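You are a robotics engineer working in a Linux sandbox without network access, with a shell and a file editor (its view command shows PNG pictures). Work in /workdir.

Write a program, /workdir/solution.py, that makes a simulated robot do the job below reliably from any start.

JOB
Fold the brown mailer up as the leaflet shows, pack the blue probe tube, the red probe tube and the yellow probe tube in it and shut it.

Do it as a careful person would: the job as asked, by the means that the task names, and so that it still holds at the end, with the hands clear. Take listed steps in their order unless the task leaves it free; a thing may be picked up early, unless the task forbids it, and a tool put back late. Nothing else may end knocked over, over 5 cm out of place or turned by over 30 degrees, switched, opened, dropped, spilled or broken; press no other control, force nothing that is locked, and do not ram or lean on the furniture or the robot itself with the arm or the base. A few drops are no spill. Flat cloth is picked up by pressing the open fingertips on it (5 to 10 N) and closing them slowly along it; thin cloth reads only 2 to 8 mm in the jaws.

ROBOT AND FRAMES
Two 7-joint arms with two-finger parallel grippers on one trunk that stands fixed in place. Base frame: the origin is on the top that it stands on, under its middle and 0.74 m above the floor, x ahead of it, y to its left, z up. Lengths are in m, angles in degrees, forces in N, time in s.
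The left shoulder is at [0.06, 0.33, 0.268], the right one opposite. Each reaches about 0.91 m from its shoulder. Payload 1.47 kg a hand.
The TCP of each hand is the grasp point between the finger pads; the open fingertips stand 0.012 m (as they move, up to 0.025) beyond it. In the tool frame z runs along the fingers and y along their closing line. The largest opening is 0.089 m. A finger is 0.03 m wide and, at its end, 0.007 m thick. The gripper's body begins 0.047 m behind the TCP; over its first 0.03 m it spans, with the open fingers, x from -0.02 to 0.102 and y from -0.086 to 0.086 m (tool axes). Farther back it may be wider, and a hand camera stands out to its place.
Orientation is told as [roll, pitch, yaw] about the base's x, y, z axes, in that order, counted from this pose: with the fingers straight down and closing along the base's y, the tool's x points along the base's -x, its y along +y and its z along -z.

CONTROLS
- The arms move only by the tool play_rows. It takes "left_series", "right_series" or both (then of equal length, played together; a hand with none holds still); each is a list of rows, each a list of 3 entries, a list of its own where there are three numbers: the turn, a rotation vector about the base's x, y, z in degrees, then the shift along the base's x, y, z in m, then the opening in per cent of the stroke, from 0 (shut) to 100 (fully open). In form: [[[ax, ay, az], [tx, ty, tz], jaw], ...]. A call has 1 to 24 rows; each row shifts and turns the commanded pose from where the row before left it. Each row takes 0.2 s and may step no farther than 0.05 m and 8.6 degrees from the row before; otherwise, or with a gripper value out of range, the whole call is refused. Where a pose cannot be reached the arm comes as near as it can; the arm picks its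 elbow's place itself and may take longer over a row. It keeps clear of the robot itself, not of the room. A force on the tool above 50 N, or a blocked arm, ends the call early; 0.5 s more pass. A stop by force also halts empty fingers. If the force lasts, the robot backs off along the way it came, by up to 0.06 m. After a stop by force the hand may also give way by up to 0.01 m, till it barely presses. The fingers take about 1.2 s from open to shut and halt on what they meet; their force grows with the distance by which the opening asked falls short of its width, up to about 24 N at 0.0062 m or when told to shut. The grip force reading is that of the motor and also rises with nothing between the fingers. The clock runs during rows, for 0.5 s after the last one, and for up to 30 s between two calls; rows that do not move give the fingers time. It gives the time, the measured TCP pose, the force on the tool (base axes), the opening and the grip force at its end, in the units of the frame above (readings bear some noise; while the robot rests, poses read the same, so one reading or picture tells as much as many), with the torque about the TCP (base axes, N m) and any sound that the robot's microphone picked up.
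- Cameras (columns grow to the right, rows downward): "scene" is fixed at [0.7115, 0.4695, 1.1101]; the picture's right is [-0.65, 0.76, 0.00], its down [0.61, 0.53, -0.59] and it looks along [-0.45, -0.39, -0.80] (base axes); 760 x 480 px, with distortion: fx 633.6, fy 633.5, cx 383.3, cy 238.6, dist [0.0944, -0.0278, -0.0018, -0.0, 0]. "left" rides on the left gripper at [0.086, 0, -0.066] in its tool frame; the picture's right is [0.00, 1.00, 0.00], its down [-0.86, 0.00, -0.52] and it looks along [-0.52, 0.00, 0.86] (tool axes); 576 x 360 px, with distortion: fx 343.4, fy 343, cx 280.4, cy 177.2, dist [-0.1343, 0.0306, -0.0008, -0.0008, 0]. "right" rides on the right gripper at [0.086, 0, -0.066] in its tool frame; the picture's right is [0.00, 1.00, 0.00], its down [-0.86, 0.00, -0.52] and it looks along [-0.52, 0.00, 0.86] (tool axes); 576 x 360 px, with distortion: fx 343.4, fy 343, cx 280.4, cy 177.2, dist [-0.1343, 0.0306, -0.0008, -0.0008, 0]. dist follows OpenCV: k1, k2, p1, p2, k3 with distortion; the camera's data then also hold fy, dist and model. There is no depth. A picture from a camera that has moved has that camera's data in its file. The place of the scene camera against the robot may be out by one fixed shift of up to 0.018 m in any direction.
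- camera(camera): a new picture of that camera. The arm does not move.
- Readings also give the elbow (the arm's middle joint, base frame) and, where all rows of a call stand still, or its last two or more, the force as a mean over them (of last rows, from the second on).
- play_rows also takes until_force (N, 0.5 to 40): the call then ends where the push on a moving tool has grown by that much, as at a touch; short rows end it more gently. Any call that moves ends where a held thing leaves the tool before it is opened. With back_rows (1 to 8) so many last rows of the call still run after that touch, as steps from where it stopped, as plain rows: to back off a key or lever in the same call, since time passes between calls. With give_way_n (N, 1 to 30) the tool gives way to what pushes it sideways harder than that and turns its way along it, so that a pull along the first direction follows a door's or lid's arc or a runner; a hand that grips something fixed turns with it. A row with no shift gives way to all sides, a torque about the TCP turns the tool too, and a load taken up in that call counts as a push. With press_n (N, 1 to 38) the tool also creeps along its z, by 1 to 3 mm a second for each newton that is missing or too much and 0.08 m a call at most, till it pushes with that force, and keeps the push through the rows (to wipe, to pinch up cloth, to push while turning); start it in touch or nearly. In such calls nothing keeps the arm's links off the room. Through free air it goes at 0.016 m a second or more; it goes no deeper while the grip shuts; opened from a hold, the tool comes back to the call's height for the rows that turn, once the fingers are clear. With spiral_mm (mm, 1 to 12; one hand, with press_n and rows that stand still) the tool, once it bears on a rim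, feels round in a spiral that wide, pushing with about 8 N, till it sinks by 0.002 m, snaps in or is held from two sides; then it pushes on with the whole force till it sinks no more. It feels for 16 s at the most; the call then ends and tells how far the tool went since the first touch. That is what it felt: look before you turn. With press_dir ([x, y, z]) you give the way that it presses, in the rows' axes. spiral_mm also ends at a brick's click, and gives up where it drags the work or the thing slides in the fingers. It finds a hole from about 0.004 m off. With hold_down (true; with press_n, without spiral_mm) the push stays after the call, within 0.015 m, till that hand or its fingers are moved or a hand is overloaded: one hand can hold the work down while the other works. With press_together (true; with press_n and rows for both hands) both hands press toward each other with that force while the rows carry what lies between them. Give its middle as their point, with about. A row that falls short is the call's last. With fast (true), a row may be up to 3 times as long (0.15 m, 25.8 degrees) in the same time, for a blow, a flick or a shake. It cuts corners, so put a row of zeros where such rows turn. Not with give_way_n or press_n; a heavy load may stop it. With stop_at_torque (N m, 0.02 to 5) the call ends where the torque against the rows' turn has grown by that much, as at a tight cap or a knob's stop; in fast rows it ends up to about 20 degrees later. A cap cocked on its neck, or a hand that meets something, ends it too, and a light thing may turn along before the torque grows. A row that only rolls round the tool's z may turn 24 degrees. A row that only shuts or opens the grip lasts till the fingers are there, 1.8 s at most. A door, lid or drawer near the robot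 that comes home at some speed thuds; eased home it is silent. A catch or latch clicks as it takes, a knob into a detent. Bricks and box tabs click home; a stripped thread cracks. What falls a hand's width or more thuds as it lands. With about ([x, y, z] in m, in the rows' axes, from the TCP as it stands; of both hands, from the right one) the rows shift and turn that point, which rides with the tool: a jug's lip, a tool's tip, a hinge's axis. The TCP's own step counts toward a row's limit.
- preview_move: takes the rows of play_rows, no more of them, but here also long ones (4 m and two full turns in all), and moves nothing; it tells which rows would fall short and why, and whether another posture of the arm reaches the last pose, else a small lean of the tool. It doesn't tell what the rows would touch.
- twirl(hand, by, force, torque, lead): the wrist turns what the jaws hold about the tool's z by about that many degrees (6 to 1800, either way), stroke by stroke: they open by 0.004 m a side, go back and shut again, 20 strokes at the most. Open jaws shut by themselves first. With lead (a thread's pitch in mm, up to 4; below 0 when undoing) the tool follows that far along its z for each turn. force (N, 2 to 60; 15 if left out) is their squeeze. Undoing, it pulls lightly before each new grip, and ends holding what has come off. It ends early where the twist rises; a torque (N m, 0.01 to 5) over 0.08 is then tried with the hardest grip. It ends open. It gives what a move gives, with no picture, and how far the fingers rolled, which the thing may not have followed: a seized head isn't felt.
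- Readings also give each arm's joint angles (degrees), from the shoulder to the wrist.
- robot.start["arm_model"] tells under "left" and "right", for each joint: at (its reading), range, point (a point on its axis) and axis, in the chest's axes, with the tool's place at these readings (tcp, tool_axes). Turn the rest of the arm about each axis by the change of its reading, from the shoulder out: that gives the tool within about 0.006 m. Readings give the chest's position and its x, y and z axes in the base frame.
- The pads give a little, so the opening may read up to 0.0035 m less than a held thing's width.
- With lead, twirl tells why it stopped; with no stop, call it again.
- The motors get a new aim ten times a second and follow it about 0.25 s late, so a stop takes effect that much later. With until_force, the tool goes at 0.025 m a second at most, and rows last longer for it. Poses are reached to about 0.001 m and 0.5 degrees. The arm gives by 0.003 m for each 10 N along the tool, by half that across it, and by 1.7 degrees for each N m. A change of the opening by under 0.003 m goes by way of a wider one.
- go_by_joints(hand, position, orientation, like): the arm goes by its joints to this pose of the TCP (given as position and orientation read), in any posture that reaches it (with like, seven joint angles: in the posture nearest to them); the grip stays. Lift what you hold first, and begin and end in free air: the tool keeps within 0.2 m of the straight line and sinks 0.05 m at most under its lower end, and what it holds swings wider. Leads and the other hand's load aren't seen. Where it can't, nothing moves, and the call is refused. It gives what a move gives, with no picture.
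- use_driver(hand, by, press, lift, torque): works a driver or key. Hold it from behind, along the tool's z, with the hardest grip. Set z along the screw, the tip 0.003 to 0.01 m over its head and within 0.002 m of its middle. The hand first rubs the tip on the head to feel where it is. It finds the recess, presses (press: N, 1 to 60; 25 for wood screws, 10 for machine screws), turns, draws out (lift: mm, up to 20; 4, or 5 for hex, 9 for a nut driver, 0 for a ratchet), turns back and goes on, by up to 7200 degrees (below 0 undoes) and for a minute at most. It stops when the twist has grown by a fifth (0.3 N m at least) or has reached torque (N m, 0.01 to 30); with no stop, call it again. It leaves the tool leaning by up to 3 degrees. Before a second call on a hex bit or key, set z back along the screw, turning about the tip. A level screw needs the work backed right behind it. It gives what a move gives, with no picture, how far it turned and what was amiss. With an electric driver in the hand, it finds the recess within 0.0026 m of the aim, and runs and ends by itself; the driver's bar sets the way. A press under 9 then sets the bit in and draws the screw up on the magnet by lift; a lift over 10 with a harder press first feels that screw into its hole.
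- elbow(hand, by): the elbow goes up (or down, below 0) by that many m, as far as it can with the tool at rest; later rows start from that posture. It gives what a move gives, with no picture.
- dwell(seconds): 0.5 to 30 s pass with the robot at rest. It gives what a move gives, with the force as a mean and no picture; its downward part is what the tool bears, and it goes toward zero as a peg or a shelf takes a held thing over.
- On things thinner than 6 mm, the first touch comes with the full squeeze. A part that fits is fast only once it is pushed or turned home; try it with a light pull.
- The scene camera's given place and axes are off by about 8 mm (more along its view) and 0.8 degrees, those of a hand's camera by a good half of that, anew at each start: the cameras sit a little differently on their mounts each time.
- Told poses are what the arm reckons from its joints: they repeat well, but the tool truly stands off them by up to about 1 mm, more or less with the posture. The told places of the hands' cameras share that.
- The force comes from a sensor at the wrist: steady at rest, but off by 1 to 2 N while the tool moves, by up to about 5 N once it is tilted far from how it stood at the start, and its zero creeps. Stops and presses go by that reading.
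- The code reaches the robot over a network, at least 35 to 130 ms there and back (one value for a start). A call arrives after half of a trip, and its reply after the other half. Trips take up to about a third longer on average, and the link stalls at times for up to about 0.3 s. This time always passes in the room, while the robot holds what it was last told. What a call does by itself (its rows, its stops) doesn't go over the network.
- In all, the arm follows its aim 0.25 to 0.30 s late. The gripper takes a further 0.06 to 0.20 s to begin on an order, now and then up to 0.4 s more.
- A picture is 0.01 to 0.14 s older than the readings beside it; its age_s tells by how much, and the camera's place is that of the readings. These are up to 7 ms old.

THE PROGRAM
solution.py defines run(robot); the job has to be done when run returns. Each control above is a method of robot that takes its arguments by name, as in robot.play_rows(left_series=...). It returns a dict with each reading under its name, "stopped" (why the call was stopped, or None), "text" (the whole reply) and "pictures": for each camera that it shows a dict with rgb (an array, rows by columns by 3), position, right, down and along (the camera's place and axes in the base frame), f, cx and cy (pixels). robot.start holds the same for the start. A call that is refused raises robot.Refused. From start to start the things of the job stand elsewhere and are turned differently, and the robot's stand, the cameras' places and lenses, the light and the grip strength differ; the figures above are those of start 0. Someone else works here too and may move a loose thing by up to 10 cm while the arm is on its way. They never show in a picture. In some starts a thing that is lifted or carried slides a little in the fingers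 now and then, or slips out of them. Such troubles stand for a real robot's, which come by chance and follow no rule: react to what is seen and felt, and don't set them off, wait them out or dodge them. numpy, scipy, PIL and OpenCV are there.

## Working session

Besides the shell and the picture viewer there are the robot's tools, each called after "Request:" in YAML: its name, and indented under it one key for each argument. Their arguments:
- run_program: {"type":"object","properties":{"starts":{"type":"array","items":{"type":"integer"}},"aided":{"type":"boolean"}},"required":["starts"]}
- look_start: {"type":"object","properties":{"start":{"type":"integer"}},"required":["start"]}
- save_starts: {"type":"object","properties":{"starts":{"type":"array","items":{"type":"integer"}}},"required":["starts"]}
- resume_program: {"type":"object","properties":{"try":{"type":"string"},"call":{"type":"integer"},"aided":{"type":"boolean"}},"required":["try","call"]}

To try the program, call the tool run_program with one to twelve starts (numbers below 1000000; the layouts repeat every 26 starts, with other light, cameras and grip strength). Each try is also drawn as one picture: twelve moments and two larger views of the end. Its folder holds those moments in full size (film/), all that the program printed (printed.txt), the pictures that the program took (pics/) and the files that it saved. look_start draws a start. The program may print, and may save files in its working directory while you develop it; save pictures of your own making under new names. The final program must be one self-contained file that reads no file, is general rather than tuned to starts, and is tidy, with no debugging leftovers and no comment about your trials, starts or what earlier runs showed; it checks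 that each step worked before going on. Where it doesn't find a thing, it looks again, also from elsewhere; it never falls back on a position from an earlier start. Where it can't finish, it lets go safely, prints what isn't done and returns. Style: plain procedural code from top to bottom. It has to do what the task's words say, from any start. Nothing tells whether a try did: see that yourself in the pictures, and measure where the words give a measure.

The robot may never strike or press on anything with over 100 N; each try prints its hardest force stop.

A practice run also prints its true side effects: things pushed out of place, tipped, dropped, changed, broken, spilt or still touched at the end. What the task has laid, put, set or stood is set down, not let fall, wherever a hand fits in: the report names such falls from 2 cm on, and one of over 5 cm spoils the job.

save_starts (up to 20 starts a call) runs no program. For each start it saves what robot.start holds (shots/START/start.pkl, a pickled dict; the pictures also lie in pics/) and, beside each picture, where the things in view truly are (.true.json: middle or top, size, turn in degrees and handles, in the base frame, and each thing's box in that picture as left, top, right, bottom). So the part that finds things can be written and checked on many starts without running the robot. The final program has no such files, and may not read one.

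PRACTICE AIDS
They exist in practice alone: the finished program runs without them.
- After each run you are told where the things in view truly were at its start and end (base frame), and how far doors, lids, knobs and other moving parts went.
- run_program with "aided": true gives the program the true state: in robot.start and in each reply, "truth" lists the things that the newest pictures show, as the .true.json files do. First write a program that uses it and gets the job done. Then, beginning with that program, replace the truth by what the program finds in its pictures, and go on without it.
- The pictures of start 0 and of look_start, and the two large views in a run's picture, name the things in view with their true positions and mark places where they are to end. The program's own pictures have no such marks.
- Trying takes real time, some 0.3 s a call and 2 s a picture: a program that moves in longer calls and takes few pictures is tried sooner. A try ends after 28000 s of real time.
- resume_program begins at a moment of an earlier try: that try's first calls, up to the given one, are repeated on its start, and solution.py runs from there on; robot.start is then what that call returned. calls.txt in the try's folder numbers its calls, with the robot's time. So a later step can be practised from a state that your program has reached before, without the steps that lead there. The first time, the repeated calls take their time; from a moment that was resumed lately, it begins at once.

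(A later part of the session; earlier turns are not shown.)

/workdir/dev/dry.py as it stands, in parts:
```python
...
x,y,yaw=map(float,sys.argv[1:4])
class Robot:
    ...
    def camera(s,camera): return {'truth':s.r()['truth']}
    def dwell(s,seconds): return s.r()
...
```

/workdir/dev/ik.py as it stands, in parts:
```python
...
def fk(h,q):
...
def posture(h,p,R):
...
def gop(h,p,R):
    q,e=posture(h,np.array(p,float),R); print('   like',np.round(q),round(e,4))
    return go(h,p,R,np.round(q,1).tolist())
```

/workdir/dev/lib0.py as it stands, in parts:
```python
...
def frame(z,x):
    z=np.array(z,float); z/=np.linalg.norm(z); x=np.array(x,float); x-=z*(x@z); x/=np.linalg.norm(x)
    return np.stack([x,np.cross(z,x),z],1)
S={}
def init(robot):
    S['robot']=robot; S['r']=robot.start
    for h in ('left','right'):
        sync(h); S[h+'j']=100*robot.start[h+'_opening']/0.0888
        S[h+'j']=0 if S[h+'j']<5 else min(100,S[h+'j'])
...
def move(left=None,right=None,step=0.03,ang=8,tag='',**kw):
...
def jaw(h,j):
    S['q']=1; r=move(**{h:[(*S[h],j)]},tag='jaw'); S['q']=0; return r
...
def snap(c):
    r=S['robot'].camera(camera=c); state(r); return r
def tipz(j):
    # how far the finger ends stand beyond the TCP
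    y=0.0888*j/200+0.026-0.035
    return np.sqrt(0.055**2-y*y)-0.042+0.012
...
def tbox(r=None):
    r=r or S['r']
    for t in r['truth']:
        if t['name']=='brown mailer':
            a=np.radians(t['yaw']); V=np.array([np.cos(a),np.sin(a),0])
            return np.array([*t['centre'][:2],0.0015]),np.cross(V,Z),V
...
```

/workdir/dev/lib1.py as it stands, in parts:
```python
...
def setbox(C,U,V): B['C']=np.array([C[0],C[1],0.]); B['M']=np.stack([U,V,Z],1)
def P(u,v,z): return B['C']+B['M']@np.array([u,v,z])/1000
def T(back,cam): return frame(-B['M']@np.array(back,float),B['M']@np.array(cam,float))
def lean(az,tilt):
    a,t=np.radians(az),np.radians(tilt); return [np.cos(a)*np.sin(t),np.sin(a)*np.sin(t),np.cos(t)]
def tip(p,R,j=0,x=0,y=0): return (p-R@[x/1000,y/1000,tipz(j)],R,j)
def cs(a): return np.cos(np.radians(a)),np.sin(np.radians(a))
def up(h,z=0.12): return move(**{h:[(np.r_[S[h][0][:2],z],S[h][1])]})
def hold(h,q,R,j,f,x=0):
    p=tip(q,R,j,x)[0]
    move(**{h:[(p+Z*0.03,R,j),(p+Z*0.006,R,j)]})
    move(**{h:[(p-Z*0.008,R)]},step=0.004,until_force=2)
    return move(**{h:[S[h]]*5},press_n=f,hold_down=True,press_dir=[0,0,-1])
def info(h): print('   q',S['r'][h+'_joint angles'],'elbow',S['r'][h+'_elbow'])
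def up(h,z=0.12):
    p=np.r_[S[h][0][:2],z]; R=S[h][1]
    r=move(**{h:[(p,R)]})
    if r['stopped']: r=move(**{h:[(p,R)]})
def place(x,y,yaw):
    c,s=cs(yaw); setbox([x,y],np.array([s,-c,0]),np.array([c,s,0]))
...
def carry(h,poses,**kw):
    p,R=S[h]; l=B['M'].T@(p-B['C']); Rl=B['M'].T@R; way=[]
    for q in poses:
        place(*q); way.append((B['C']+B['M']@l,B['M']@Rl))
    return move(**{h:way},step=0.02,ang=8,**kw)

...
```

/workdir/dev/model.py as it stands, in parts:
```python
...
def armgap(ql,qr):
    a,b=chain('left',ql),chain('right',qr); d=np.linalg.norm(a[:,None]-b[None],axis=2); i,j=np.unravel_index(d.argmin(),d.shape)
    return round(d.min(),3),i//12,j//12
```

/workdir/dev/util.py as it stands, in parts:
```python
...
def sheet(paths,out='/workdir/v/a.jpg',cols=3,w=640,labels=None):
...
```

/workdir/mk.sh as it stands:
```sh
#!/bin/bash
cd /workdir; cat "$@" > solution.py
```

Request:
resume_program:
  try: "runs/032_start5"
  call: 210
  aided: true

```text
start 5: the program ran to its end; ended at 385 s after 50 calls; force stops 0; side effects: tube red is still touched; picture: runs/033_start5/film.png
truly, at the start (base frame, m): brown mailer middle [0.27, 0.134, 0.002], turned 90.0 degrees; blue probe tube middle [0.093, -0.12, 0.009], turned -179.0 degrees; red probe tube middle [0.178, -0.173, 0.009], turned 173.0 degrees; yellow probe tube middle [0.231, -0.255, 0.009], turned 178.0 degrees; brown mailer front wall middle [0.348, 0.133, 0.002], turned to -0.0 degrees (shut 90.0, open 0.0); brown mailer left front ear middle [0.347, -0.004, 0.002], turned to -0.0 degrees (shut 90.0, open 0.0); brown mailer right front ear middle [0.347, 0.271, 0.002], turned to -0.0 degrees (shut 90.0, open 0.0); brown mailer left outer wall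 middle [0.27, -0.015, 0.002], turned to -0.0 degrees (shut 90.0, open 0.0); brown mailer left wall top middle [0.27, -0.048, 0.002], turned to 0.0 degrees (shut 90.0, open 0.0); brown mailer left inner wall middle [0.27, -0.08, 0.002], turned to 0.0 degrees (shut 90.0, open 0.0); brown mailer right outer wall middle [0.27, 0.283, 0.002], turned to -0.0 degrees (shut 90.0, open 0.0); brown mailer back wall middle [0.191, 0.134, 0.002], turned to -0.0 degrees (shut 90.0, open 0.0); brown mailer left back ear middle [0.193, -0.004, 0.002], turned to 0.0 degrees (shut 90.0, open 0.0); brown mailer right wall top middle [0.27, 0.315, 0.002], turned to 0.0 degrees (shut 90.0, open 0.0); brown mailer right inner wall middle [0.27, 0.347, 0.002], turned to 0.0 degrees (shut 90.0, open 0.0); brown mailer lid middle [0.115, 0.134, 0.002], turned to -0.0 degrees (shut 90.0, open 0.0)
truly, at the end (base frame, m): brown mailer middle [0.252, 0.142, 0.002], turned 2.0 degrees; blue probe tube middle [0.093, -0.12, 0.009], turned -179.0 degrees; brown mailer inside top [0.252, 0.146, 0.003], turned 2.0 degrees; red probe tube middle [0.252, 0.128, 0.012], turned -178.0 degrees; yellow probe tube middle [0.231, -0.255, 0.009], turned 178.0 degrees; brown mailer front wall middle [0.254, 0.093, 0.031], turned to 89.7 degrees (shut 90.0, open 0.0); brown mailer back wall middle [0.25, 0.194, 0.031], turned to 84.4 degrees (shut 90.0, open 0.0); brown mailer lid middle [0.25, 0.203, 0.107], turned to -1.3 degrees (shut 90.0, open 0.0); brown mailer right inner wall middle [0.364, 0.147, 0.031], turned to 85.5 degrees (shut 90.0, open 0.0); brown mailer left inner wall middle [0.14, 0.138, 0.033], turned to 94.9 degrees (shut 90.0, open 0.0); brown mailer right front ear middle [0.369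, 0.119, 0.03], turned to 89.4 degrees (shut 90.0, open 0.0); brown mailer right wall top middle [0.368, 0.147, 0.06], turned to 93.8 degrees (shut 90.0, open 0.0); brown mailer left wall top middle [0.136, 0.138, 0.061], turned to 84.4 degrees (shut 90.0, open 0.0); brown mailer right outer wall middle [0.372, 0.147, 0.031], turned to 89.5 degrees (shut 90.0, open 0.0); brown mailer left outer wall middle [0.133, 0.138, 0.031], turned to 89.5 degrees (shut 90.0, open 0.0); brown mailer left back ear middle [0.135, 0.168, 0.031], turned to 89.4 degrees (shut 90.0, open 0.0)
truly, parts that move: brown mailer front wall turns from 90 (shut) to 0 (open) degrees: -0 at the start, -0 to 91.3 on the way, 89.7 at the end; brown mailer left front ear turns from 90 (shut) to 0 (open) degrees: -0 at the start, -0 to 98.9 on the way, 89.4 at the end; brown mailer right front ear turns from 90 (shut) to 0 (open) degrees: -0 at the start, -0 to 90.1 on the way, 89.4 at the end; brown mailer left outer wall turns from 90 (shut) to 0 (open) degrees: -0 at the start, -0 to 90.7 on the way, 89.5 at the end; brown mailer left wall top turns from 90 (shut) to 0 (open) degrees: 0 at the start, 0 to 95 on the way, 84.4 at the end; brown mailer left inner wall turns from 90 (shut) to 0 (open) degrees: 0 at the start, 0 to 110.6 on the way, 94.9 at the end; brown mailer right outer wall turns from 90 (shut) to 0 (open) degrees: -0 at the start, -0 to 90.3 on the way, 89.5 at the end; brown mailer back wall turns from 90 (shut) to 0 (open) degrees: -0 at the start, -0 to 91.3 on the way, 84.4 at the end
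  308 M [0.235, 0.129, 0.002] -155.0, blue [0.093, -0.12, 0.009] -179.0, bw=85, fw=89, lid=-2, llw=81, lwt=74, rbe=90, red [0.178, -0.173, 0.009] 173.0, rfe=90, riw=85, rlw=1, row=90, rwt=95, yellow [0.231, -0.255, 0.009] 178.0 F [-1, 0, 0] [0, 0, 19] o 0.0 0.0
[311.6]  l:[0.333, 0.1877, 0.0888] F[-0.8, -0.3, 0.3] o0.0 ['heard: click']
  312 lbe=89, lfe=89, liw=98, low=90, lwt=81 F [-1, 0, 0] [0, 0, 19] o 0.0 0.0
  314 liw=94, lwt=85 F [-7, 1, 14] [0, 0, 19] o 0.0 0.0
  320 lid=-3, llw=155 F [0, 1, 0] [-1, 0, 20] o 0.0 0.0
  326 M [0.236, 0.128, 0.002] -156.0, lid=-2, llw=89 F [0, 0, 0] [0, 0, 19] o 0.0 0.0
  332 M [0.235, 0.127, 0.002] -156.0, tf=1 F [0, 0, 0] [0, -1, 0] o 0.0 0.0307
   q [41.7, 36.3, 30.2, 103.8, -24.4, 46.6, -120.7] elbow [0.1992, -0.1698, 0.477]
   q [70.4, 13.2, 1.8, 134.8, -0.8, 31.9, 71.6] elbow [0.0981, -0.218, 0.5411]
  345 M [0.253, 0.143, 0.002] 1.0 F [0, 0, 0] [-2, -4, 10] o 0.0 0.0029
   like [ 10.  -1.  -0. 115.  -0.  67. -79.] 0.0
   q [10.3, -1.4, -0.5, 114.8, 0.1, 66.5, -79.1] elbow [0.1051, 0.3218, 0.5619]
  354 M [0.254, 0.143, 0.003] 1.0 tilt 2, bw=91, fw=91, rlw=20 F [2, 1, -1] [-1, -3, 13] o 0.0 0.0029
  356 rlw=100 F [3, 0, 0] [-1, -2, 11] o 0.0 0.0029
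  358 M [0.25, 0.146, 0.002] 2.0, bw=84, fw=90, rlw=145 F [1, -1, -1] [-5, -1, 13] o 0.0 0.0032
  365 M [0.252, 0.145, 0.002] 2.0, rlw=84 F [0, 0, 0] [-4, 0, 12] o 0.0 0.0032
   q [12.1, 31.6, 6.3, 84.3, 9.8, 112.7, -74.2] elbow [0.2521, 0.2829, 0.4899]
  370 M [0.252, 0.142, 0.002] 2.0 F [-1, 0, 0] [-1, 0, 0] o 0.0 0.0307
   q [57.6, -57.5, -5.4, 175.7, -5.2, 61.5, 64.4] elbow [-0.053, -0.518, 0.4701]
  373  F [0, 0, 0] [0, 0, 0] o 0.0 0.04
[-0.2, 0.1, -0.5]
  377 red [0.177, -0.173, 0.113] 173.0 F [0, 0, 0] [0, 0, -1] o 0.0 0.018
  382 red [0.253, 0.128, 0.049] -178.0 F [0, 0, 0] [0, 0, 0] o 0.0 0.018
  385 red [0.252, 0.128, 0.012] -178.0 F [0, 0, 0] [-1, 0, 0] o 0.0 0.018
tips 13.600130909246712 stopped in row 11 (right hand): the force on the tool changed by as much as was asked; the commanded pose now lies on the row's line, as far along as the tool got [-0.7, 0.1, -0.1] [-0.04, -0.15, -0.02]
  385  F [0, 0, 0] [-1, 0, 0] o 0.0 0.018
```

```bash
cd /workdir; tail -1 runs/033_start5/calls.txt; cd dev; python3 -c "
from util import *
f=sorted(glob.glob('../runs/033_start5/pics/*.png'))[-6:]
sheet(f,cols=3,w=576)"
```

```text
260 385.2 s camera
```

View /workdir/v/a.jpg

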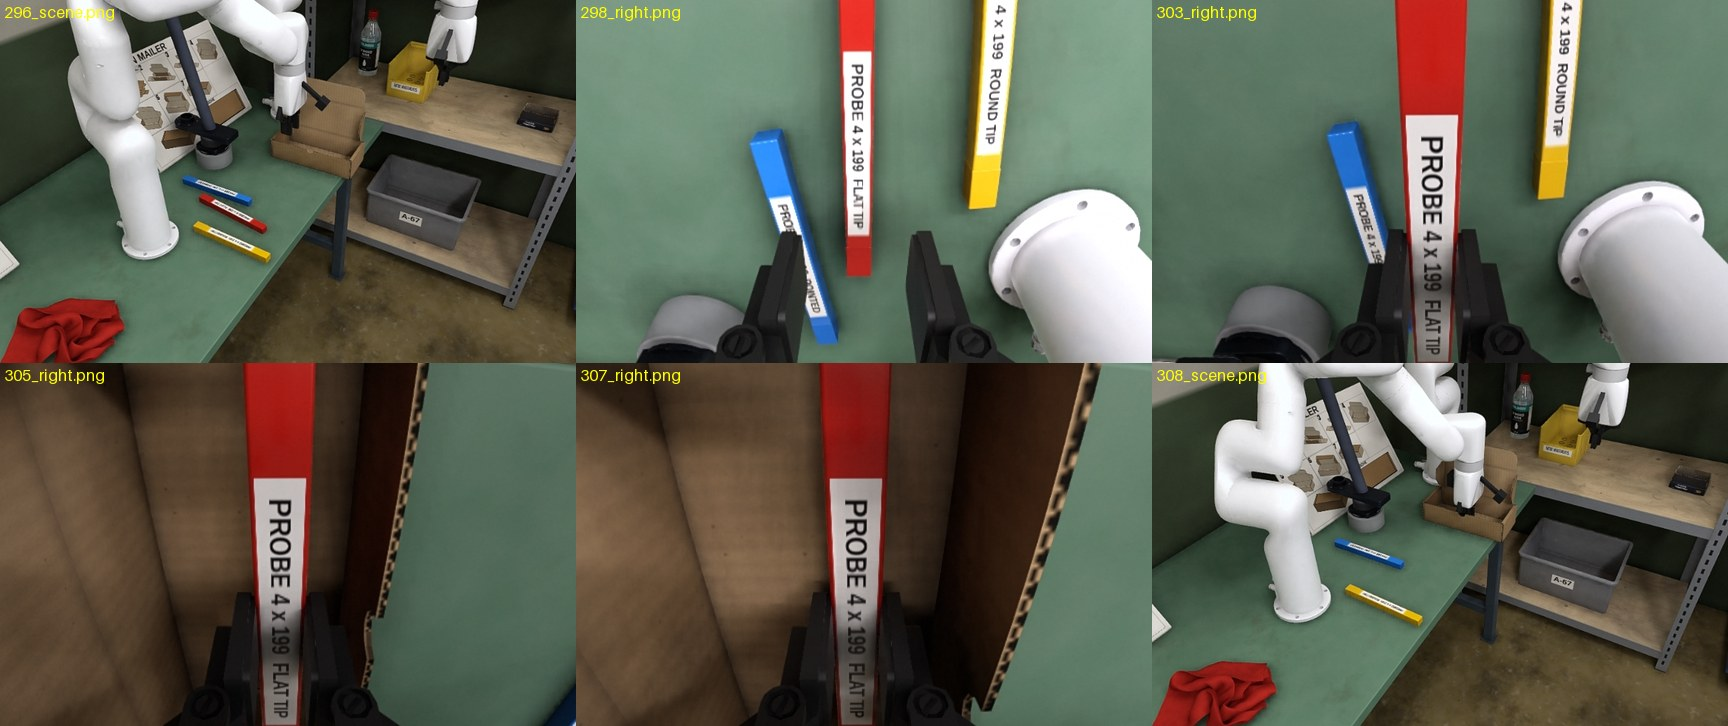

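```bash
cd /workdir; cat > dev/e21.py <<'EOF'
def tube(name):
    for c in ('scene','right'):
        for t in S['robot'].camera(camera=c)['truth']:
            if t['name'].startswith(name): return np.array(t['centre']),(t['yaw']+90)%180-90
def run(robot):
    init(robot); S['q']=2; S['rightj']=14; S['leftj']=0
    setbox(*tbox(snap('scene')))
    R=T([0,0,1],[0,1,0])
    for u in (18,21,24,27):
        move(right=[tip(P(u,0,15),R,20)[:2]],step=0.004); print(u); snap('right')
    setbox(*tbox(snap('scene')))
    for u in (4,0,-4,-8,-12):
        move(right=[tip(P(u,0,15),R,20)[:2]],step=0.004); print(u); snap('right')
    setbox(*tbox(snap('scene')))
    move(right=[tip(P(-3,0,13.5),R,20)[:2]]); jaw('right',25); move(right=[tip(P(14,0,60),R,20)[:2],tip(P(14,0,100),R,20)[:2],tip(P(70,0,110),R,20)[:2]]); snap('scene')
    for name,us in (('blue',(19,-3)),('yellow',(18,18))):
        c,a=tube(name); d=np.array([*cs(a),0]); Rt=frame(-Z,d)
        move(right=[(np.array([0.25,-0.1,0.15]),Rt,45),(c+Z*0.08,Rt,45)]); info('right')
        move(right=[tip(c+Z*0.001,Rt,20)[:2]+(45,)]); info('right'); jaw('right',14); up('right',0.14)
        move(right=[tip(P(70,0,110),R,20)[:2],tip(P(14,0,100),R,20)[:2],tip(P(us[0],0,50),R,20)[:2],tip(P(us[0],0,23),R,20)[:2]]); snap('right')
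        move(right=[tip(P(us[1],0,23),R,20)[:2]],step=0.006); jaw('right',25); snap('right')
        move(right=[tip(P(14,0,60),R,20)[:2],tip(P(14,0,100),R,20)[:2],tip(P(70,0,110),R,20)[:2]])
    move(right=[(P(40,40,200),R,100)]); snap('right')
EOF
./mk.sh dev/lib0.py dev/ik.py dev/lib1.py dev/lib2.py dev/e21.py; python3 dev/dry.py 0.235 0.13 205
```

```text
dry ok 57
```

Request:
resume_program:
  try: "runs/033_start5"
  call: 260
  aided: true

```text
start 5: the program ran to its end; ended at 428 s after 43 calls; force stops 1, the hardest at 50 N; side effects: tube yellow is still touched; mailer front is still touched; picture: runs/034_start5/film.png
truly, at the start (base frame, m): brown mailer middle [0.27, 0.134, 0.002], turned 90.0 degrees; blue probe tube middle [0.093, -0.12, 0.009], turned -179.0 degrees; red probe tube middle [0.178, -0.173, 0.009], turned 173.0 degrees; yellow probe tube middle [0.231, -0.255, 0.009], turned 178.0 degrees; brown mailer front wall middle [0.348, 0.133, 0.002], turned to -0.0 degrees (shut 90.0, open 0.0); brown mailer left front ear middle [0.347, -0.004, 0.002], turned to -0.0 degrees (shut 90.0, open 0.0); brown mailer right front ear middle [0.347, 0.271, 0.002], turned to -0.0 degrees (shut 90.0, open 0.0); brown mailer left outer wall middle [0.27, -0.015, 0.002], turned to -0.0 degrees (shut 90.0, open 0.0); brown mailer left wall top middle [0.27, -0.048, 0.002], turned to 0.0 degrees (shut 90.0, open 0.0); brown mailer left inner wall middle [0.27, -0.08, 0.002], turned to 0.0 degrees (shut 90.0, open 0.0); brown mailer right outer wall middle [0.27, 0.283, 0.002], turned to -0.0 degrees (shut 90.0, open 0.0); brown mailer back wall middle [0.191, 0.134, 0.002], turned to -0.0 degrees (shut 90.0, open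 0.0); brown mailer left back ear middle [0.193, -0.004, 0.002], turned to 0.0 degrees (shut 90.0, open 0.0); brown mailer right wall top middle [0.27, 0.315, 0.002], turned to 0.0 degrees (shut 90.0, open 0.0); brown mailer right inner wall middle [0.27, 0.347, 0.002], turned to 0.0 degrees (shut 90.0, open 0.0); brown mailer lid middle [0.115, 0.134, 0.002], turned to -0.0 degrees (shut 90.0, open 0.0)
truly, at the end (base frame, m): brown mailer middle [0.251, 0.165, 0.002], turned 4.0 degrees; blue probe tube middle [0.253, 0.134, 0.012], turned -178.0 degrees; brown mailer inside top [0.25, 0.169, 0.003], turned 4.0 degrees; red probe tube middle [0.246, 0.157, 0.012], turned -178.0 degrees; yellow probe tube middle [0.254, 0.139, 0.041], turned -178.0 degrees; brown mailer front wall middle [0.254, 0.117, 0.031], turned to 91.3 degrees (shut 90.0, open 0.0); brown mailer back wall middle [0.247, 0.217, 0.031], turned to 84.4 degrees (shut 90.0, open 0.0); brown mailer lid middle [0.246, 0.225, 0.107], turned to -0.9 degrees (shut 90.0, open 0.0); brown mailer right wall top middle [0.366, 0.174, 0.06], turned to 93.8 degrees (shut 90.0, open 0.0); brown mailer right inner wall middle [0.363, 0.174, 0.031], turned to 85.5 degrees (shut 90.0, open 0.0); brown mailer left wall top middle [0.135, 0.156, 0.061], turned to 84.3 degrees (shut 90.0, open 0.0); brown mailer right front ear middle [0.368, 0.147, 0.029], turned to 89.4 degrees (shut 90.0, open 0.0); brown mailer left inner wall middle [0.138, 0.156, 0.033], turned to 95.0 degrees (shut 90.0, open 0.0); brown mailer left front ear middle [0.137, 0.129, 0.029], turned to 89.5 degrees (shut 90.0, open 0.0); brown mailer right outer wall middle [0.37, 0.174, 0.031], turned to 89.5 degrees (shut 90.0, open 0.0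); brown mailer left outer wall middle [0.131, 0.156, 0.031], turned to 89.6 degrees (shut 90.0, open 0.0)
truly, parts that move: brown mailer front wall turns from 90 (shut) to 0 (open) degrees: -0 at the start, -0 to 91.3 on the way, 91.3 at the end; brown mailer left front ear turns from 90 (shut) to 0 (open) degrees: -0 at the start, -0 to 89.5 on the way, 89.5 at the end; brown mailer right front ear turns from 90 (shut) to 0 (open) degrees: -0 at the start, -0 to 90.1 on the way, 89.4 at the end; brown mailer left outer wall turns from 90 (shut) to 0 (open) degrees: -0 at the start, -0 to 89.7 on the way, 89.6 at the end; brown mailer left wall top turns from 90 (shut) to 0 (open) degrees: 0 at the start, 0 to 84.8 on the way, 84.3 at the end; brown mailer left inner wall turns from 90 (shut) to 0 (open) degrees: 0 at the start, 0 to 104.6 on the way, 95 at the end; brown mailer right outer wall turns from 90 (shut) to 0 (open) degrees: -0 at the start, -0 to 90 on the way, 89.5 at the end; brown mailer back wall turns from 90 (shut) to 0 (open) degrees: -0 at the start, -0 to 91.3 on the way, 84.4 at the end
 0.0 0.018
4
  391 M [0.252, 0.138, 0.002] 2.0, red [0.252, 0.133, 0.014] -178.0 tilt 1 F [0, -1, 0] [-1, 0, 0] o 0.0 0.018
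0
  392 M [0.251, 0.142, 0.002] 1.0, rbe=89, red [0.252, 0.138, 0.014] -177.0 F [0, 0, 0] [0, 0, 0] o 0.0 0.018
-4
  392 M [0.251, 0.143, 0.003] 1.0 tilt 1, red [0.252, 0.14, 0.014] -178.0 F [0, 0, 0] [0, 0, 0] o 0.0 0.018
-8
  394 M [0.253, 0.151, 0.002] 4.0, red [0.252, 0.146, 0.013] -178.0 F [0, 0, 0] [0, 0, 0] o 0.0 0.018
-12
  394 M [0.253, 0.153, 0.002] 4.0, red [0.253, 0.148, 0.015] -178.0 F [0, 0, 0] [-1, 0, 0] o 0.0 0.018
  394  F [0, 0, 0] [-1, 0, 0] o 0.0 0.018
  399 M [0.254, 0.164, 0.002] 5.0, llw=89, red [0.251, 0.156, 0.012] -178.0, rlw=83, tf=1 F [0, 0, 0] [0, 0, 0] o 0.0 0.0223
   q [99.8, -45.7, -25.6, 176.2, -24.1, 49.4, 96.2] elbow [0.112, -0.5001, 0.5069]
   q [98.6, -28.9, -28.4, 179.4, -27.3, 29.6, 96.6] elbow [0.1, -0.4258, 0.547]
  410 M [0.254, 0.165, 0.001] 5.0, blue [0.257, 0.14, 0.04] -178.0 tilt 1, fw=91, red [0.251, 0.157, 0.012] -178.0 F [-1, 0, 0] [-5, -6, 38] o 0.0 0.018
  414 M [0.256, 0.183, 0.002] 5.0, blue [0.26, 0.152, 0.012] -178.0 tilt 90, red [0.253, 0.175, 0.012] -178.0 F [0, -1, 0] [-1, 0, 0] o 0.0 0.0223
   q [57.0, -67.2, -47.4, 178.5, -46.6, 68.1, 57.9] elbow [-0.0471, -0.5659, 0.4141]
   q [67.3, -65.9, -73.9, 179.4, -73.5, 66.2, 68.3] elbow [0.0061, -0.591, 0.401]
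[427.9]  r:[0.254, 0.1394, 0.067] F[-1.1, -2.4, 4.1] o0.018 ['stopped in row 17 (right hand): the force on the tool passed its limit at 50 N (the readings are fro']
['time_s: 427.9', 'left_position: [0.5198, 0.3, 0.2501]', 'left_orientation: [-0.1, 0.0, 91.2]', 'left_contact_force: [-0.6, -0.6, 0.0]', 'left_opening: 0.0', 'left_joint angles: [4.2, -2.5, -0.5, 116.2, 0.0, 66.2, -85.0]', 'left_elbow: [0.0988, 0.3279, 0.5628]', 'right_position: [0.254, 0.1394, 0.067]', 'right_orientation: [0.5, 0.1, -178.3]', 'right_contact_force: [-1.1, -2.4, 4.1]', 'right_opening: 0.018', 'right_joint angles: [92.4, 22.7, -25.8, 118.5, 14.1, 42.2, 56.0]', 'right_elbow: [0.0761, -0.173, 0.52]', "right joints allow a turn about the tool's z of: [140.0, -280.0]", 'stops so far: 1, the hardest at 50 N', 'stopped in row 17 (right hand): the force on the tool passed its limit at 50 N (the readings are from after the stop); the commanded pose is now the measured one']
  428 M [0.251, 0.165, 0.002] 4.0, blue [0.253, 0.134, 0.012] -178.0 tilt 90, red [0.246, 0.157, 0.012] -178.0, yellow [0.254, 0.139, 0.041] -178.0 F [-1, -1, 0] [-1, -2, 4] o 0.0 0.018
```

```bash
cd /workdir; head -12 runs/034_start5/printed.txt | cut -c1-200; cd dev; python3 -c "
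from util import *
f=sorted(glob.glob('../runs/034_start5/pics/*.png'))
f=[x for x in f if 'right' in x and '/000' not in x]
sheet(f[:11],cols=4,w=440)"
```

```text
  385 M [0.252, 0.142, 0.002] 2.0, blue [0.093, -0.12, 0.009] -179.0, bw=84, fw=90, lfe=89, lid=-1, liw=95, low=90, lwt=84, red [0.252, 0.128, 0.012] -178.0, rfe=89, riw=86, row=90, rwt=94, yellow [0.
18
  386 red [0.251, 0.124, 0.013] -178.0 F [-1, 0, 0] [-1, 0, -1] o 0.0 0.018
21
  387 red [0.252, 0.121, 0.014] -178.0 F [-1, 0, 0] [-1, 0, 0] o 0.0 0.018
24
  388 M [0.252, 0.139, 0.002] 2.0, red [0.252, 0.117, 0.014] -178.0 F [0, 0, 0] [0, 0, 0] o 0.0 0.018
27
  389 M [0.253, 0.137, 0.002] 2.0, red [0.252, 0.115, 0.013] -178.0 F [0, 0, 0] [0, 0, 0] o 0.0 0.018
  389  F [0, 0, 0] [0, 0, 0] o 0.0 0.018
4
  391 M [0.252, 0.138, 0.002] 2.0, red [0.252, 0.133, 0.014] -178.0 tilt 1 F [0, -1, 0] [-1, 0, 0] o 0.0 0.018
```

View /workdir/v/a.jpg

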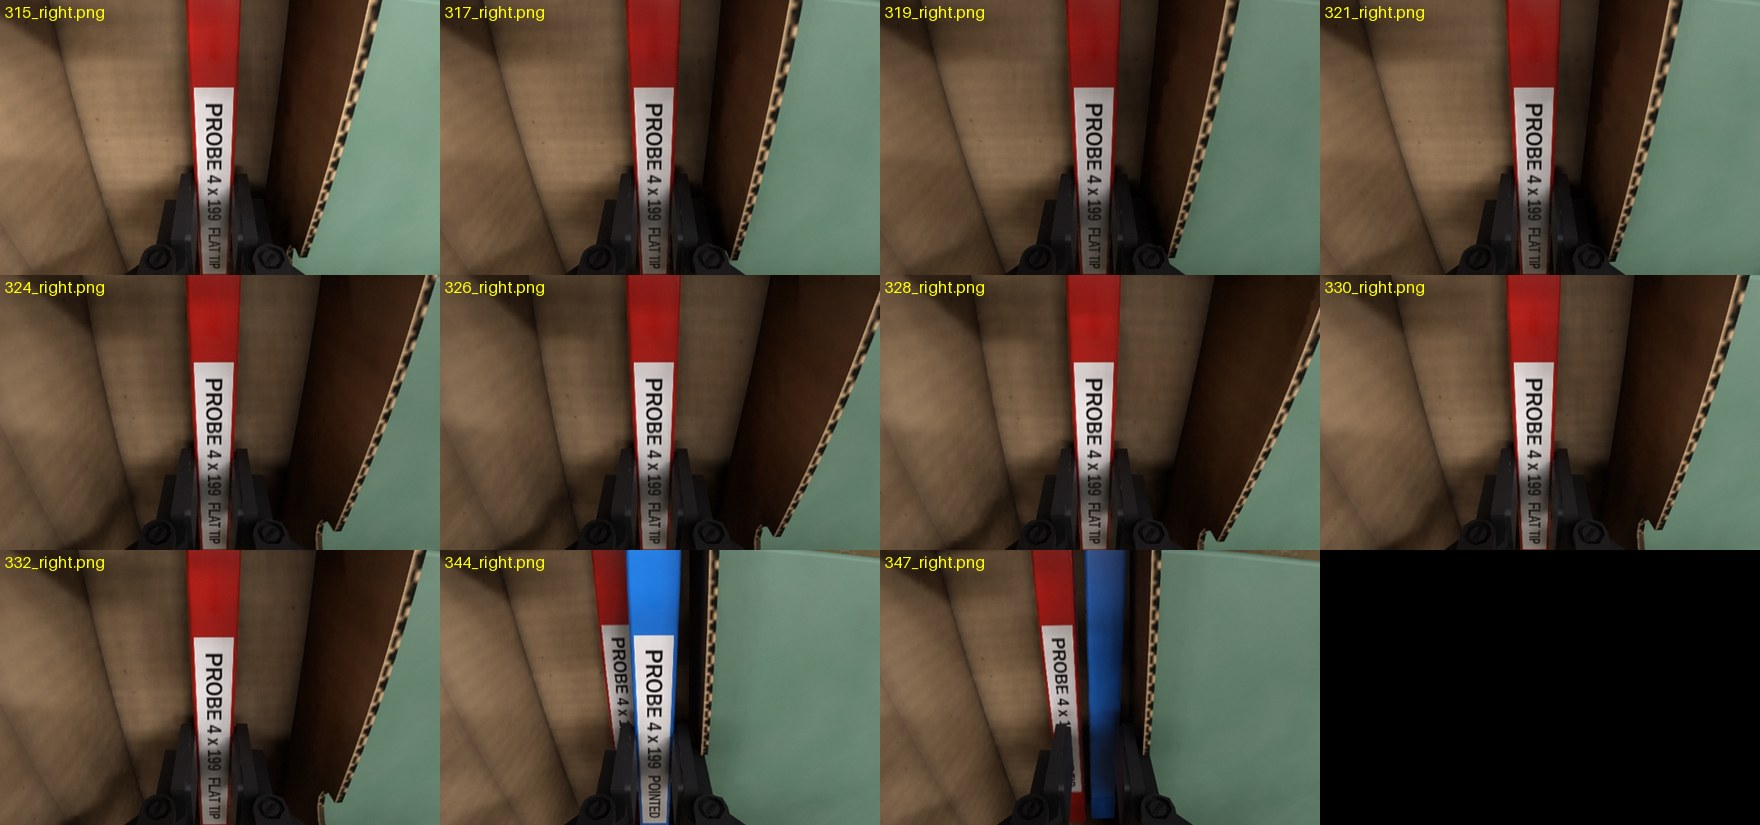

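```bash
cd /workdir; cat >> dev/lib2.py <<'EOF'
def tube(name):
    for c in ('scene','right'):
        for t in S['robot'].camera(camera=c)['truth']:
            if t['name'].startswith(name): return np.array(t['centre']),(t['yaw']+90)%180-90
def shove(to=-2):
    R=T([0,0,1],[0,1,0]); w=66; j=w/0.888
    f=lambda u,z:tip(P(u+7+w/2,0,z),R,j)
    move(right=[f(16,80),f(31,75),f(31,13)]); move(right=[f(to,13),f(to+12,13),f(20,90)],step=0.01)
def corner(lam,phi,s,r,v=0,bw=90):
    d=lambda a:np.array([np.sin(np.radians(a)),np.cos(np.radians(a))])
    H=np.array([-49,1.5])+59*d(bw-90)
    A=H+s*d(lam)+1.5*d(lam-90); Q=H+95*d(lam)+r*d(lam+phi)+1.5*d(lam+phi-90)
    w=np.linalg.norm(Q-A); y=(Q-A)/w; m=(A+Q)/2
    return tip(P(m[0],v,m[1]),T([-y[1],0,y[0]],[0,1,0]),w/0.888)
def straddle(th,w,v=0,bw=85,r=20):
    d=lambda a:np.array([np.sin(np.radians(a)),np.cos(np.radians(a))])
    m=np.array([-49,1.5])+154*d(bw-90)+r*d(th)
    return tip(P(m[0],v,m[1]),T(lean(0,th),[0,1,0]),w/0.888)
EOF
cat > dev/e22.py <<'EOF'
def run(robot):
    init(robot); S['q']=2; S['rightj']=14; S['leftj']=0
    R=T([0,0,1],[0,1,0]) if 0 else None
    setbox(*tbox(snap('scene'))); R=T([0,0,1],[0,1,0])
    jaw('right',25); up('right',0.10); shove(); setbox(*tbox(snap('scene')))
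    for name in ('blue','yellow'):
        c,a=tube(name); d=np.array([*cs(a),0]); Rt=frame(-Z,d); R=T([0,0,1],[0,1,0])
        move(right=[(P(70,0,130),R,45),(np.array([0.25,-0.1,0.15]),Rt,45),(c+Z*0.08,Rt,45),tip(c+Z*0.001,Rt,20)[:2]+(45,)]); jaw('right',14); up('right',0.14)
        move(right=[tip(P(70,0,110),R,20)[:2],tip(P(15,0,95),R,20)[:2],tip(P(15,0,28),R,20)[:2]])
        move(right=[tip(P(15,0,13),R,20)[:2]],step=0.004,until_force=1.5); print('tips',(S['right'][0][2]-tipz(20))*1000)
        jaw('right',25); up('right',0.10); snap('right')
        if name=='blue': shove()
        setbox(*tbox(snap('scene')))
    Rp=T([0,0,1],[0,1,0])
    move(right=[(P(49,-40,110),Rp,35),(P(49,-40,48),Rp,35)]); jaw('right',0)
    carry('right',[(0.25+0.035*k,0.14-0.10*k,90*k) for k in np.linspace(0.05,1,14)]); jaw('right',35); up('right',0.12); snap('right')
    setbox(*tbox(snap('scene')))
    Rh=T(lean(-90,15),[0,-1,0])
    move(right=[(P(49,-130,130),Rp,70),(P(10,-150,130),T(lean(-90,15),[1,0,0]),70),(P(5,-150,120),Rh,70)]); info('right')
    hold('right',P(5,-120.5,62),Rh,70,15,x=-11); info('right'); setbox(*tbox(snap('scene')))
    p=straddle(-5,50,20,r=75)
    gop('left',np.array([0.5,0.2,0.28]),p[1]); move(left=[p]); info('left'); snap('left')
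    move(left=[straddle(-5,50,20)]); move(left=[straddle(-5,6,20)]); snap('left')
    for a0,a1 in ((0,30),(30,65),(65,100)):
        move(left=[straddle(a,6,20) for a in np.linspace(a0,a1,6)]); snap('scene')
    info('left'); robot.dwell(seconds=4)
    move(left=[straddle(a,6,20) for a in np.linspace(95,65,5)]+[straddle(65,20,20),straddle(65,20,20,r=75)]); snap('scene')
EOF
./mk.sh dev/lib0.py dev/ik.py dev/lib1.py dev/lib2.py dev/e22.py; python3 dev/dry.py 0.235 0.13 90
cd dev; python3 - <<'EOF'
exec(open('model.py').read())
for cx,cy in ((0.22,0.04),(0.22,0.0),(0.285,0.04),(0.35,0.04)):
    place(cx,cy,90)
    p=tip(P(5,-120.5,62),T(lean(-90,15),[0,-1,0]),70,-11); qr,e=posture('right',p[0],p[1]); print(cx,cy,'R',np.round(qr),round(e,4),fk('right',qr)[2][3].round(2))
    for p in (straddle(-5,50,20,r=75),straddle(-5,6,20),straddle(100,6,20),corner(0,165,56,40,20),corner(60,120,55,27,20)):
        q,e=posture('left',p[0],p[1]); print('   ',np.round(q),round(e,4),fk('left',q)[2][3].round(2),armgap(q,qr))
EOF
```

```text
dry ok 57
0.22 0.04 R [ 58. -27.  -7. 174.  17.  21. 126.] 0.0 [ 0.02 -0.41  0.55]
    [ 75. -40.   1. 148.  -5.  71. 167.] 0.0 [0.02 0.47 0.53] (np.float64(0.224), np.int64(5), np.int64(5))
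    [ 73. -37.   1. 155.  -5.  61. 166.] 0.0 [0.02 0.46 0.53] (np.float64(0.209), np.int64(5), np.int64(5))
    [ 29.  44.   3. 109.  37. 122. 108.] 0.0 [0.27 0.21 0.44] (np.float64(0.172), np.int64(5), np.int64(5))
    [ 68. -30.   1. 160.  -4.  49. 161.] 0.0 [0.02 0.42 0.55] (np.float64(0.188), np.int64(5), np.int64(5))
    [ 51. -11.  -0. 149.  13.  51. 132.] 0.0 [0.06 0.33 0.57] (np.float64(0.174), np.int64(5), np.int64(5))
0.22 0.0 R [ 50. -37.  -7. 179.  14.  27. 121.] 0.0064 [-0.02 -0.44  0.53]
    [ 76. -31.   1. 142.  -5.  68. 169.] 0.0 [0.03 0.43 0.55] (np.float64(0.222), np.int64(5), np.int64(5))
    [ 75. -28.   1. 149.  -5.  58. 169.] 0.0 [0.04 0.42 0.55] (np.float64(0.207), np.int64(5), np.int64(5))
    [ 31.  47.   5. 104.  42. 122. 112.] 0.0 [0.27 0.2  0.43] (np.float64(0.168), np.int64(5), np.int64(5))
    [ 71. -21.   1. 153.  -4.  47. 164.] 0.0 [0.04 0.38 0.56] (np.float64(0.186), np.int64(5), np.int64(5))
    [ 54.  -5.   0. 143.  13.  50. 135.] 0.0 [0.08 0.31 0.56] (np.float64(0.171), np.int64(5), np.int64(5))
0.285 0.04 R [ 47. -16.  -5. 165.  26.  23. 110.] 0.0 [ 0.04 -0.35  0.56]
    [ 63. -35.   1. 145.  -4.  68. 155.] 0.0 [0.   0.44 0.54] (np.float64(0.224), np.int64(5), np.int64(5))
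    [ 61. -32.   1. 151.  -5.  58. 155.] 0.0 [0.01 0.43 0.55] (np.float64(0.209), np.int64(5), np.int64(5))
    [ 24.  51.   4.  94.  36. 129. 113.] 0.0 [0.3  0.22 0.41] (np.float64(0.172), np.int64(5), np.int64(5))
    [ 57. -23.   1. 155.  -3.  46. 150.] 0.0 [0.02 0.38 0.56] (np.float64(0.188), np.int64(5), np.int64(5))
    [ 43.  -2.   0. 140.  11.  52. 126.] 0.0 [0.09 0.3  0.56] (np.float64(0.174), np.int64(5), np.int64(5))
0.35 0.04 R [ 35.  -5.   0. 154.  29.  26. 100.] 0.0 [ 0.08 -0.32  0.56]
    [ 53. -27.   1. 140.  -4.  65. 145.] 0.0 [0.01 0.4  0.55] (np.float64(0.224), np.int64(5), np.int64(5))
    [ 52. -24.   1. 146.  -5.  55. 145.] 0.0 [0.02 0.38 0.56] (np.float64(0.209), np.int64(5), np.int64(5))
    [ 20.  61.   6.  75.  36. 137. 119.] 0.0 [0.32 0.23 0.36] (np.float64(0.172), np.int64(5), np.int64(5))
    [ 49. -14.   0. 148.  -3.  44. 141.] 0.0 [0.04 0.35 0.56] (np.float64(0.188), np.int64(5), np.int64(5))
    [ 36.   6.   1. 129.   9.  55. 121.] 0.0 [0.13 0.28 0.55] (np.float64(0.174), np.int64(5), np.int64(5))
```

```bash
cd /workdir; python3 - <<'EOF'
s=open('dev/e22.py').read()
i=s.index("    p=straddle(-5,50,20,r=75)")
s=s[:i]+'''    p=straddle(30,60,30,r=80)
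    gop('left',np.array([0.5,0.2,0.28]),p[1]); move(left=[p]); info('left'); snap('left')
    move(left=[straddle(30,60,30)]); move(left=[straddle(30,6,30)]); snap('left'); info('left')
    for a0,a1 in ((35,65),(65,100)):
        move(left=[straddle(a,6,30) for a in np.linspace(a0,a1,6)]); snap('scene')
    info('left'); robot.dwell(seconds=4)
    move(left=[straddle(a,6,30) for a in np.linspace(95,65,5)]+[straddle(65,20,30),straddle(65,20,30,r=75)]); snap('scene')
'''
open('dev/e22.py','w').write(s)
EOF
./mk.sh dev/lib0.py dev/ik.py dev/lib1.py dev/lib2.py dev/e22.py; python3 dev/dry.py 0.235 0.13 90
cd dev; python3 - <<'EOF'
exec(open('model.py').read())
for cx,cy in ((0.22,0.04),(0.35,0.04)):
    place(cx,cy,90)
    p=tip(P(5,-120.5,62),T(lean(-90,15),[0,-1,0]),70,-11); qr,e=posture('right',p[0],p[1])
    for p in (straddle(30,60,30,r=80),straddle(30,6,30),straddle(100,6,30),corner(25,165,56,40,30),corner(60,120,55,27,30)):
        q,e=posture('left',p[0],p[1]); print('   ',np.round(q),round(e,4),fk('left',q)[2][3].round(2),float(armgap(q,qr)[0]))
EOF
```

```text
dry ok 55
    [ 46. -17.  -2. 133.  20.  87. 129.] 0.0 [0.04 0.36 0.56] 0.214
    [ 50. -18.  -2. 142.  22.  78. 129.] 0.0 [0.03 0.36 0.56] 0.203
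    [ 28.  43.   3. 110.  36. 122. 108.] 0.0 [0.27 0.21 0.45] 0.182
    [ 50. -14.  -1. 148.  18.  62. 128.] 0.0 [0.05 0.35 0.57] 0.187
    [ 50. -12.  -1. 150.  12.  51. 131.] 0.0 [0.05 0.34 0.57] 0.184
    [ 33.   3.   0. 112.  16.  92. 120.] 0.0 [0.12 0.29 0.56] 0.214
    [ 35.   1.   0. 122.  17.  83. 119.] 0.0 [0.11 0.3  0.56] 0.203
    [ 20.  61.   5.  76.  34. 137. 117.] 0.0 [0.32 0.23 0.37] 0.182
    [ 35.   4.   1. 128.  14.  67. 119.] 0.0 [0.12 0.29 0.56] 0.187
    [ 35.   5.   1. 130.   9.  55. 120.] 0.0 [0.12 0.28 0.55] 0.184
```

Request:
resume_program:
  try: "runs/033_start5"
  call: 260
  aided: true

```text
start 5: the program ran to its end; ended at 467 s after 54 calls; force stops 0; side effects: mailer left roll is still touched; picture: runs/035_start5/film.png
truly, at the start (base frame, m): brown mailer middle [0.27, 0.134, 0.002], turned 90.0 degrees; blue probe tube middle [0.093, -0.12, 0.009], turned -179.0 degrees; red probe tube middle [0.178, -0.173, 0.009], turned 173.0 degrees; yellow probe tube middle [0.231, -0.255, 0.009], turned 178.0 degrees; brown mailer front wall middle [0.348, 0.133, 0.002], turned to -0.0 degrees (shut 90.0, open 0.0); brown mailer left front ear middle [0.347, -0.004, 0.002], turned to -0.0 degrees (shut 90.0, open 0.0); brown mailer right front ear middle [0.347, 0.271, 0.002], turned to -0.0 degrees (shut 90.0, open 0.0); brown mailer left outer wall middle [0.27, -0.015, 0.002], turned to -0.0 degrees (shut 90.0, open 0.0); brown mailer left wall top middle [0.27, -0.048, 0.002], turned to 0.0 degrees (shut 90.0, open 0.0); brown mailer left inner wall middle [0.27, -0.08, 0.002], turned to 0.0 degrees (shut 90.0, open 0.0); brown mailer right outer wall middle [0.27, 0.283, 0.002], turned to -0.0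 degrees (shut 90.0, open 0.0); brown mailer back wall middle [0.191, 0.134, 0.002], turned to -0.0 degrees (shut 90.0, open 0.0); brown mailer left back ear middle [0.193, -0.004, 0.002], turned to 0.0 degrees (shut 90.0, open 0.0); brown mailer right wall top middle [0.27, 0.315, 0.002], turned to 0.0 degrees (shut 90.0, open 0.0); brown mailer right inner wall middle [0.27, 0.347, 0.002], turned to 0.0 degrees (shut 90.0, open 0.0); brown mailer lid middle [0.115, 0.134, 0.002], turned to -0.0 degrees (shut 90.0, open 0.0)
truly, at the end (base frame, m): brown mailer middle [0.284, 0.041, 0.002], turned 91.0 degrees; blue probe tube middle [0.27, 0.043, 0.012], turned -92.0 degrees; brown mailer inside top [0.28, 0.041, 0.003], turned 91.0 degrees; red probe tube middle [0.252, 0.044, 0.012], turned -92.0 degrees; yellow probe tube middle [0.299, 0.04, 0.012], turned -90.0 degrees; brown mailer left wall top middle [0.285, -0.074, 0.061], turned to 84.4 degrees (shut 90.0, open 0.0); brown mailer left outer wall middle [0.285, -0.078, 0.031], turned to 90.4 degrees (shut 90.0, open 0.0); brown mailer left inner wall middle [0.285, -0.071, 0.032], turned to 94.8 degrees (shut 90.0, open 0.0); brown mailer left front ear middle [0.313, -0.074, 0.03], turned to 90.5 degrees (shut 90.0, open 0.0); brown mailer left lid wing middle [0.245, -0.068, 0.11], turned to 89.1 degrees (shut 90.0, open 0.0); brown mailer left back ear middle [0.255, -0.075, 0.032], turned to 90.9 degrees (shut 90.0, open 0.0); brown mailer tuck flap middle [0.213, 0.04, 0.18], turned to -1.5 degrees (shut 90.0, open 0.0); brown mailer lid middle [0.223, 0.04, 0.107], turned to -1.4 degrees (shut 90.0, open 0.0); brown mailer right lid wing middle [0.243, 0.151, 0.11], turned to 83.4 degrees (shut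 90.0, open 0.0); brown mailer front wall middle [0.333, 0.042, 0.031], turned to 89.7 degrees (shut 90.0, open 0.0); brown mailer back wall middle [0.232, 0.041, 0.031], turned to 84.3 degrees (shut 90.0, open 0.0)
truly, parts that move: brown mailer front wall turns from 90 (shut) to 0 (open) degrees: -0 at the start, -0 to 89.7 on the way, 89.7 at the end; brown mailer left front ear turns from 90 (shut) to 0 (open) degrees: -0 at the start, -0 to 90.5 on the way, 90.5 at the end; brown mailer right front ear turns from 90 (shut) to 0 (open) degrees: -0 at the start, -0 to -0 on the way, -0 at the end; brown mailer left outer wall turns from 90 (shut) to 0 (open) degrees: -0 at the start, -0 to 90.4 on the way, 90.4 at the end; brown mailer left wall top turns from 90 (shut) to 0 (open) degrees: 0 at the start, 0 to 84.4 on the way, 84.4 at the end; brown mailer left inner wall turns from 90 (shut) to 0 (open) degrees: 0 at the start, 0 to 94.9 on the way, 94.8 at the end; brown mailer right outer wall turns from 90 (shut) to 0 (open) degrees: -0 at the start, -0 to 89.5 on the way, 89.5 at the end; brown mailer back wall turns from 90 (shut) to 0 (open) degrees: -0 at the start, -0 to 84.4 on the way, 84.3 at the end
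  385 M [0.252, 0.142, 0.002] 2.0, blue [0.093, -0.12, 0.009] -179.0, bw=84, fw=90, lid=-1, liw=95, llw=89, low=90, lwt=84, red [0.252, 0.128, 0.012] -178.0, rlw=84, row=90, rwt=94, tf=1, yellow [0.231, -0.255, 0.009] 178.0 F [0, 0, 0] [0, 0, 0] o 0.0 0.018
  393 red [0.251, 0.156, 0.012] -177.0 F [0, 0, 0] [0, 0, 0] o 0.0 0.066
tips 13.700130909246708
  407 blue [0.252, 0.128, 0.012] -178.0 F [0, 0, 0] [0, 0, 0] o 0.0 0.0223
  412 blue [0.252, 0.158, 0.012] -179.0, red [0.251, 0.176, 0.012] -179.0 F [-1, 0, 0] [-1, 0, 0] o 0.0 0.066
tips 13.30013090924671
  427 yellow [0.252, 0.127, 0.012] -178.0 F [0, 0, 0] [0, 0, 0] o 0.0 0.0223
  427  F [0, 0, 0] [0, 0, 0] o 0.0 0.0223
  436 M [0.283, 0.041, 0.002] 90.0, blue [0.269, 0.042, 0.012] -92.0, lbe=89, lfe=89, red [0.251, 0.044, 0.012] -92.0, yellow [0.299, 0.04, 0.012] -90.0 F [0, -1, 0] [-1, 0, 0] o 0.0 0.0307
  436 riw=86 F [0, -1, 0] [-1, 0, 0] o 0.0 0.0307
   q [58.1, -28.3, -22.0, 164.9, 3.3, 32.5, 125.1] elbow [0.026, -0.422, 0.549]
   q [65.9, -17.1, -25.7, 165.6, 12.8, 20.1, 118.6] elbow [0.0641, -0.3768, 0.5621]
  447 lbe=91, lfe=90 F [0, 0, 0] [-4, -1, 13] o 0.0 0.0636
   like [ 12.  23.   1.  78.   6. 109. 103.] 0.0
   q [14.3, 22.6, -2.0, 78.1, 7.2, 108.8, 102.6] elbow [0.2161, 0.292, 0.5178]
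   q [27.5, -7.8, 9.7, 123.3, 18.8, 89.7, 122.5] elbow [0.0661, 0.3171, 0.565]
  454 M [0.284, 0.041, 0.002] 91.0, blue [0.269, 0.043, 0.012] -92.0 F [0, -1, 0] [-4, -1, 15] o 0.06 0.0636
  456 tf=-2 F [0, -1, 0] [-4, -1, 15] o 0.0067 0.0636
   q [28.7, -9.3, 11.7, 132.9, 20.8, 81.1, 122.1] elbow [0.0581, 0.3191, 0.5651]
  458  F [0, 0, 0] [-4, -1, 15] o 0.0067 0.0636
  460  F [0, -1, 0] [-4, -1, 15] o 0.0067 0.0636
   q [18.2, 51.0, 10.5, 96.0, 32.3, 126.2, 114.9] elbow [0.304, 0.24, 0.4118]
  467 blue [0.27, 0.043, 0.012] -92.0, red [0.252, 0.044, 0.012] -92.0 F [0, -1, 0] [-4, -1, 15] o 0.0196 0.0636
```

```bash
cd /workdir; tail -16 runs/035_start5/calls.txt | tr '\n' ';'; cat > dev/e23.py <<'EOF'
def run(robot):
    init(robot); S['q']=2; S['rightj']=70
    setbox(*tbox(snap('scene'))); v=30
    p=straddle(30,70,v); p=(p[0]+P(-8,0,0)-P(0,0,0),p[1],p[2])
    move(left=[(p[0]+Z*0.07,p[1],p[2]),p]); snap('left'); info('left')
    move(left=[straddle(30,6,v)]); snap('left')
    for a0,a1 in ((35,65),(65,100)):
        move(left=[straddle(a,6,v) for a in np.linspace(a0,a1,6)]); snap('scene')
    robot.dwell(seconds=4)
    move(left=[straddle(a,6,v) for a in np.linspace(95,65,5)]+[straddle(65,20,v),straddle(65,20,v,r=75)]); snap('scene')
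    c=lambda lam,phi,r=40:corner(lam,phi,95+r*np.cos(np.radians(phi)),r,v,86)
    p=c(25,90); o=(p[0]+P(-25,0,0)-P(0,0,0),p[1],100)
    move(left=[(o[0]+Z*0.07,o[1],100),o]); snap('scene')
    for w in (c(25,80),c(25,100),c(25,125),c(25,145),c(25,168)):
        move(left=[w],step=0.01); snap('scene')
    robot.dwell(seconds=5)
    move(left=[c(25,140),c(25,120),c(25,100)[:2]+(80,)]); snap('scene')
EOF
./mk.sh dev/lib0.py dev/ik.py dev/lib1.py dev/lib2.py dev/e23.py; python3 dev/dry.py 0.235 0.13 90
```

```text
299 445.2 s play_rows;300 446.9 s play_rows;301 446.9 s camera;302 451.4 s go_by_joints;303 453.8 s play_rows;304 453.9 s camera;305 454.9 s play_rows;306 456.2 s play_rows;307 456.3 s camera;308 458.1 s play_rows;309 458.2 s camera;310 460.0 s play_rows;311 460.1 s camera;312 464.6 s dwell;313 467.0 s play_rows;314 467.3 s camera;dry ok 28
```

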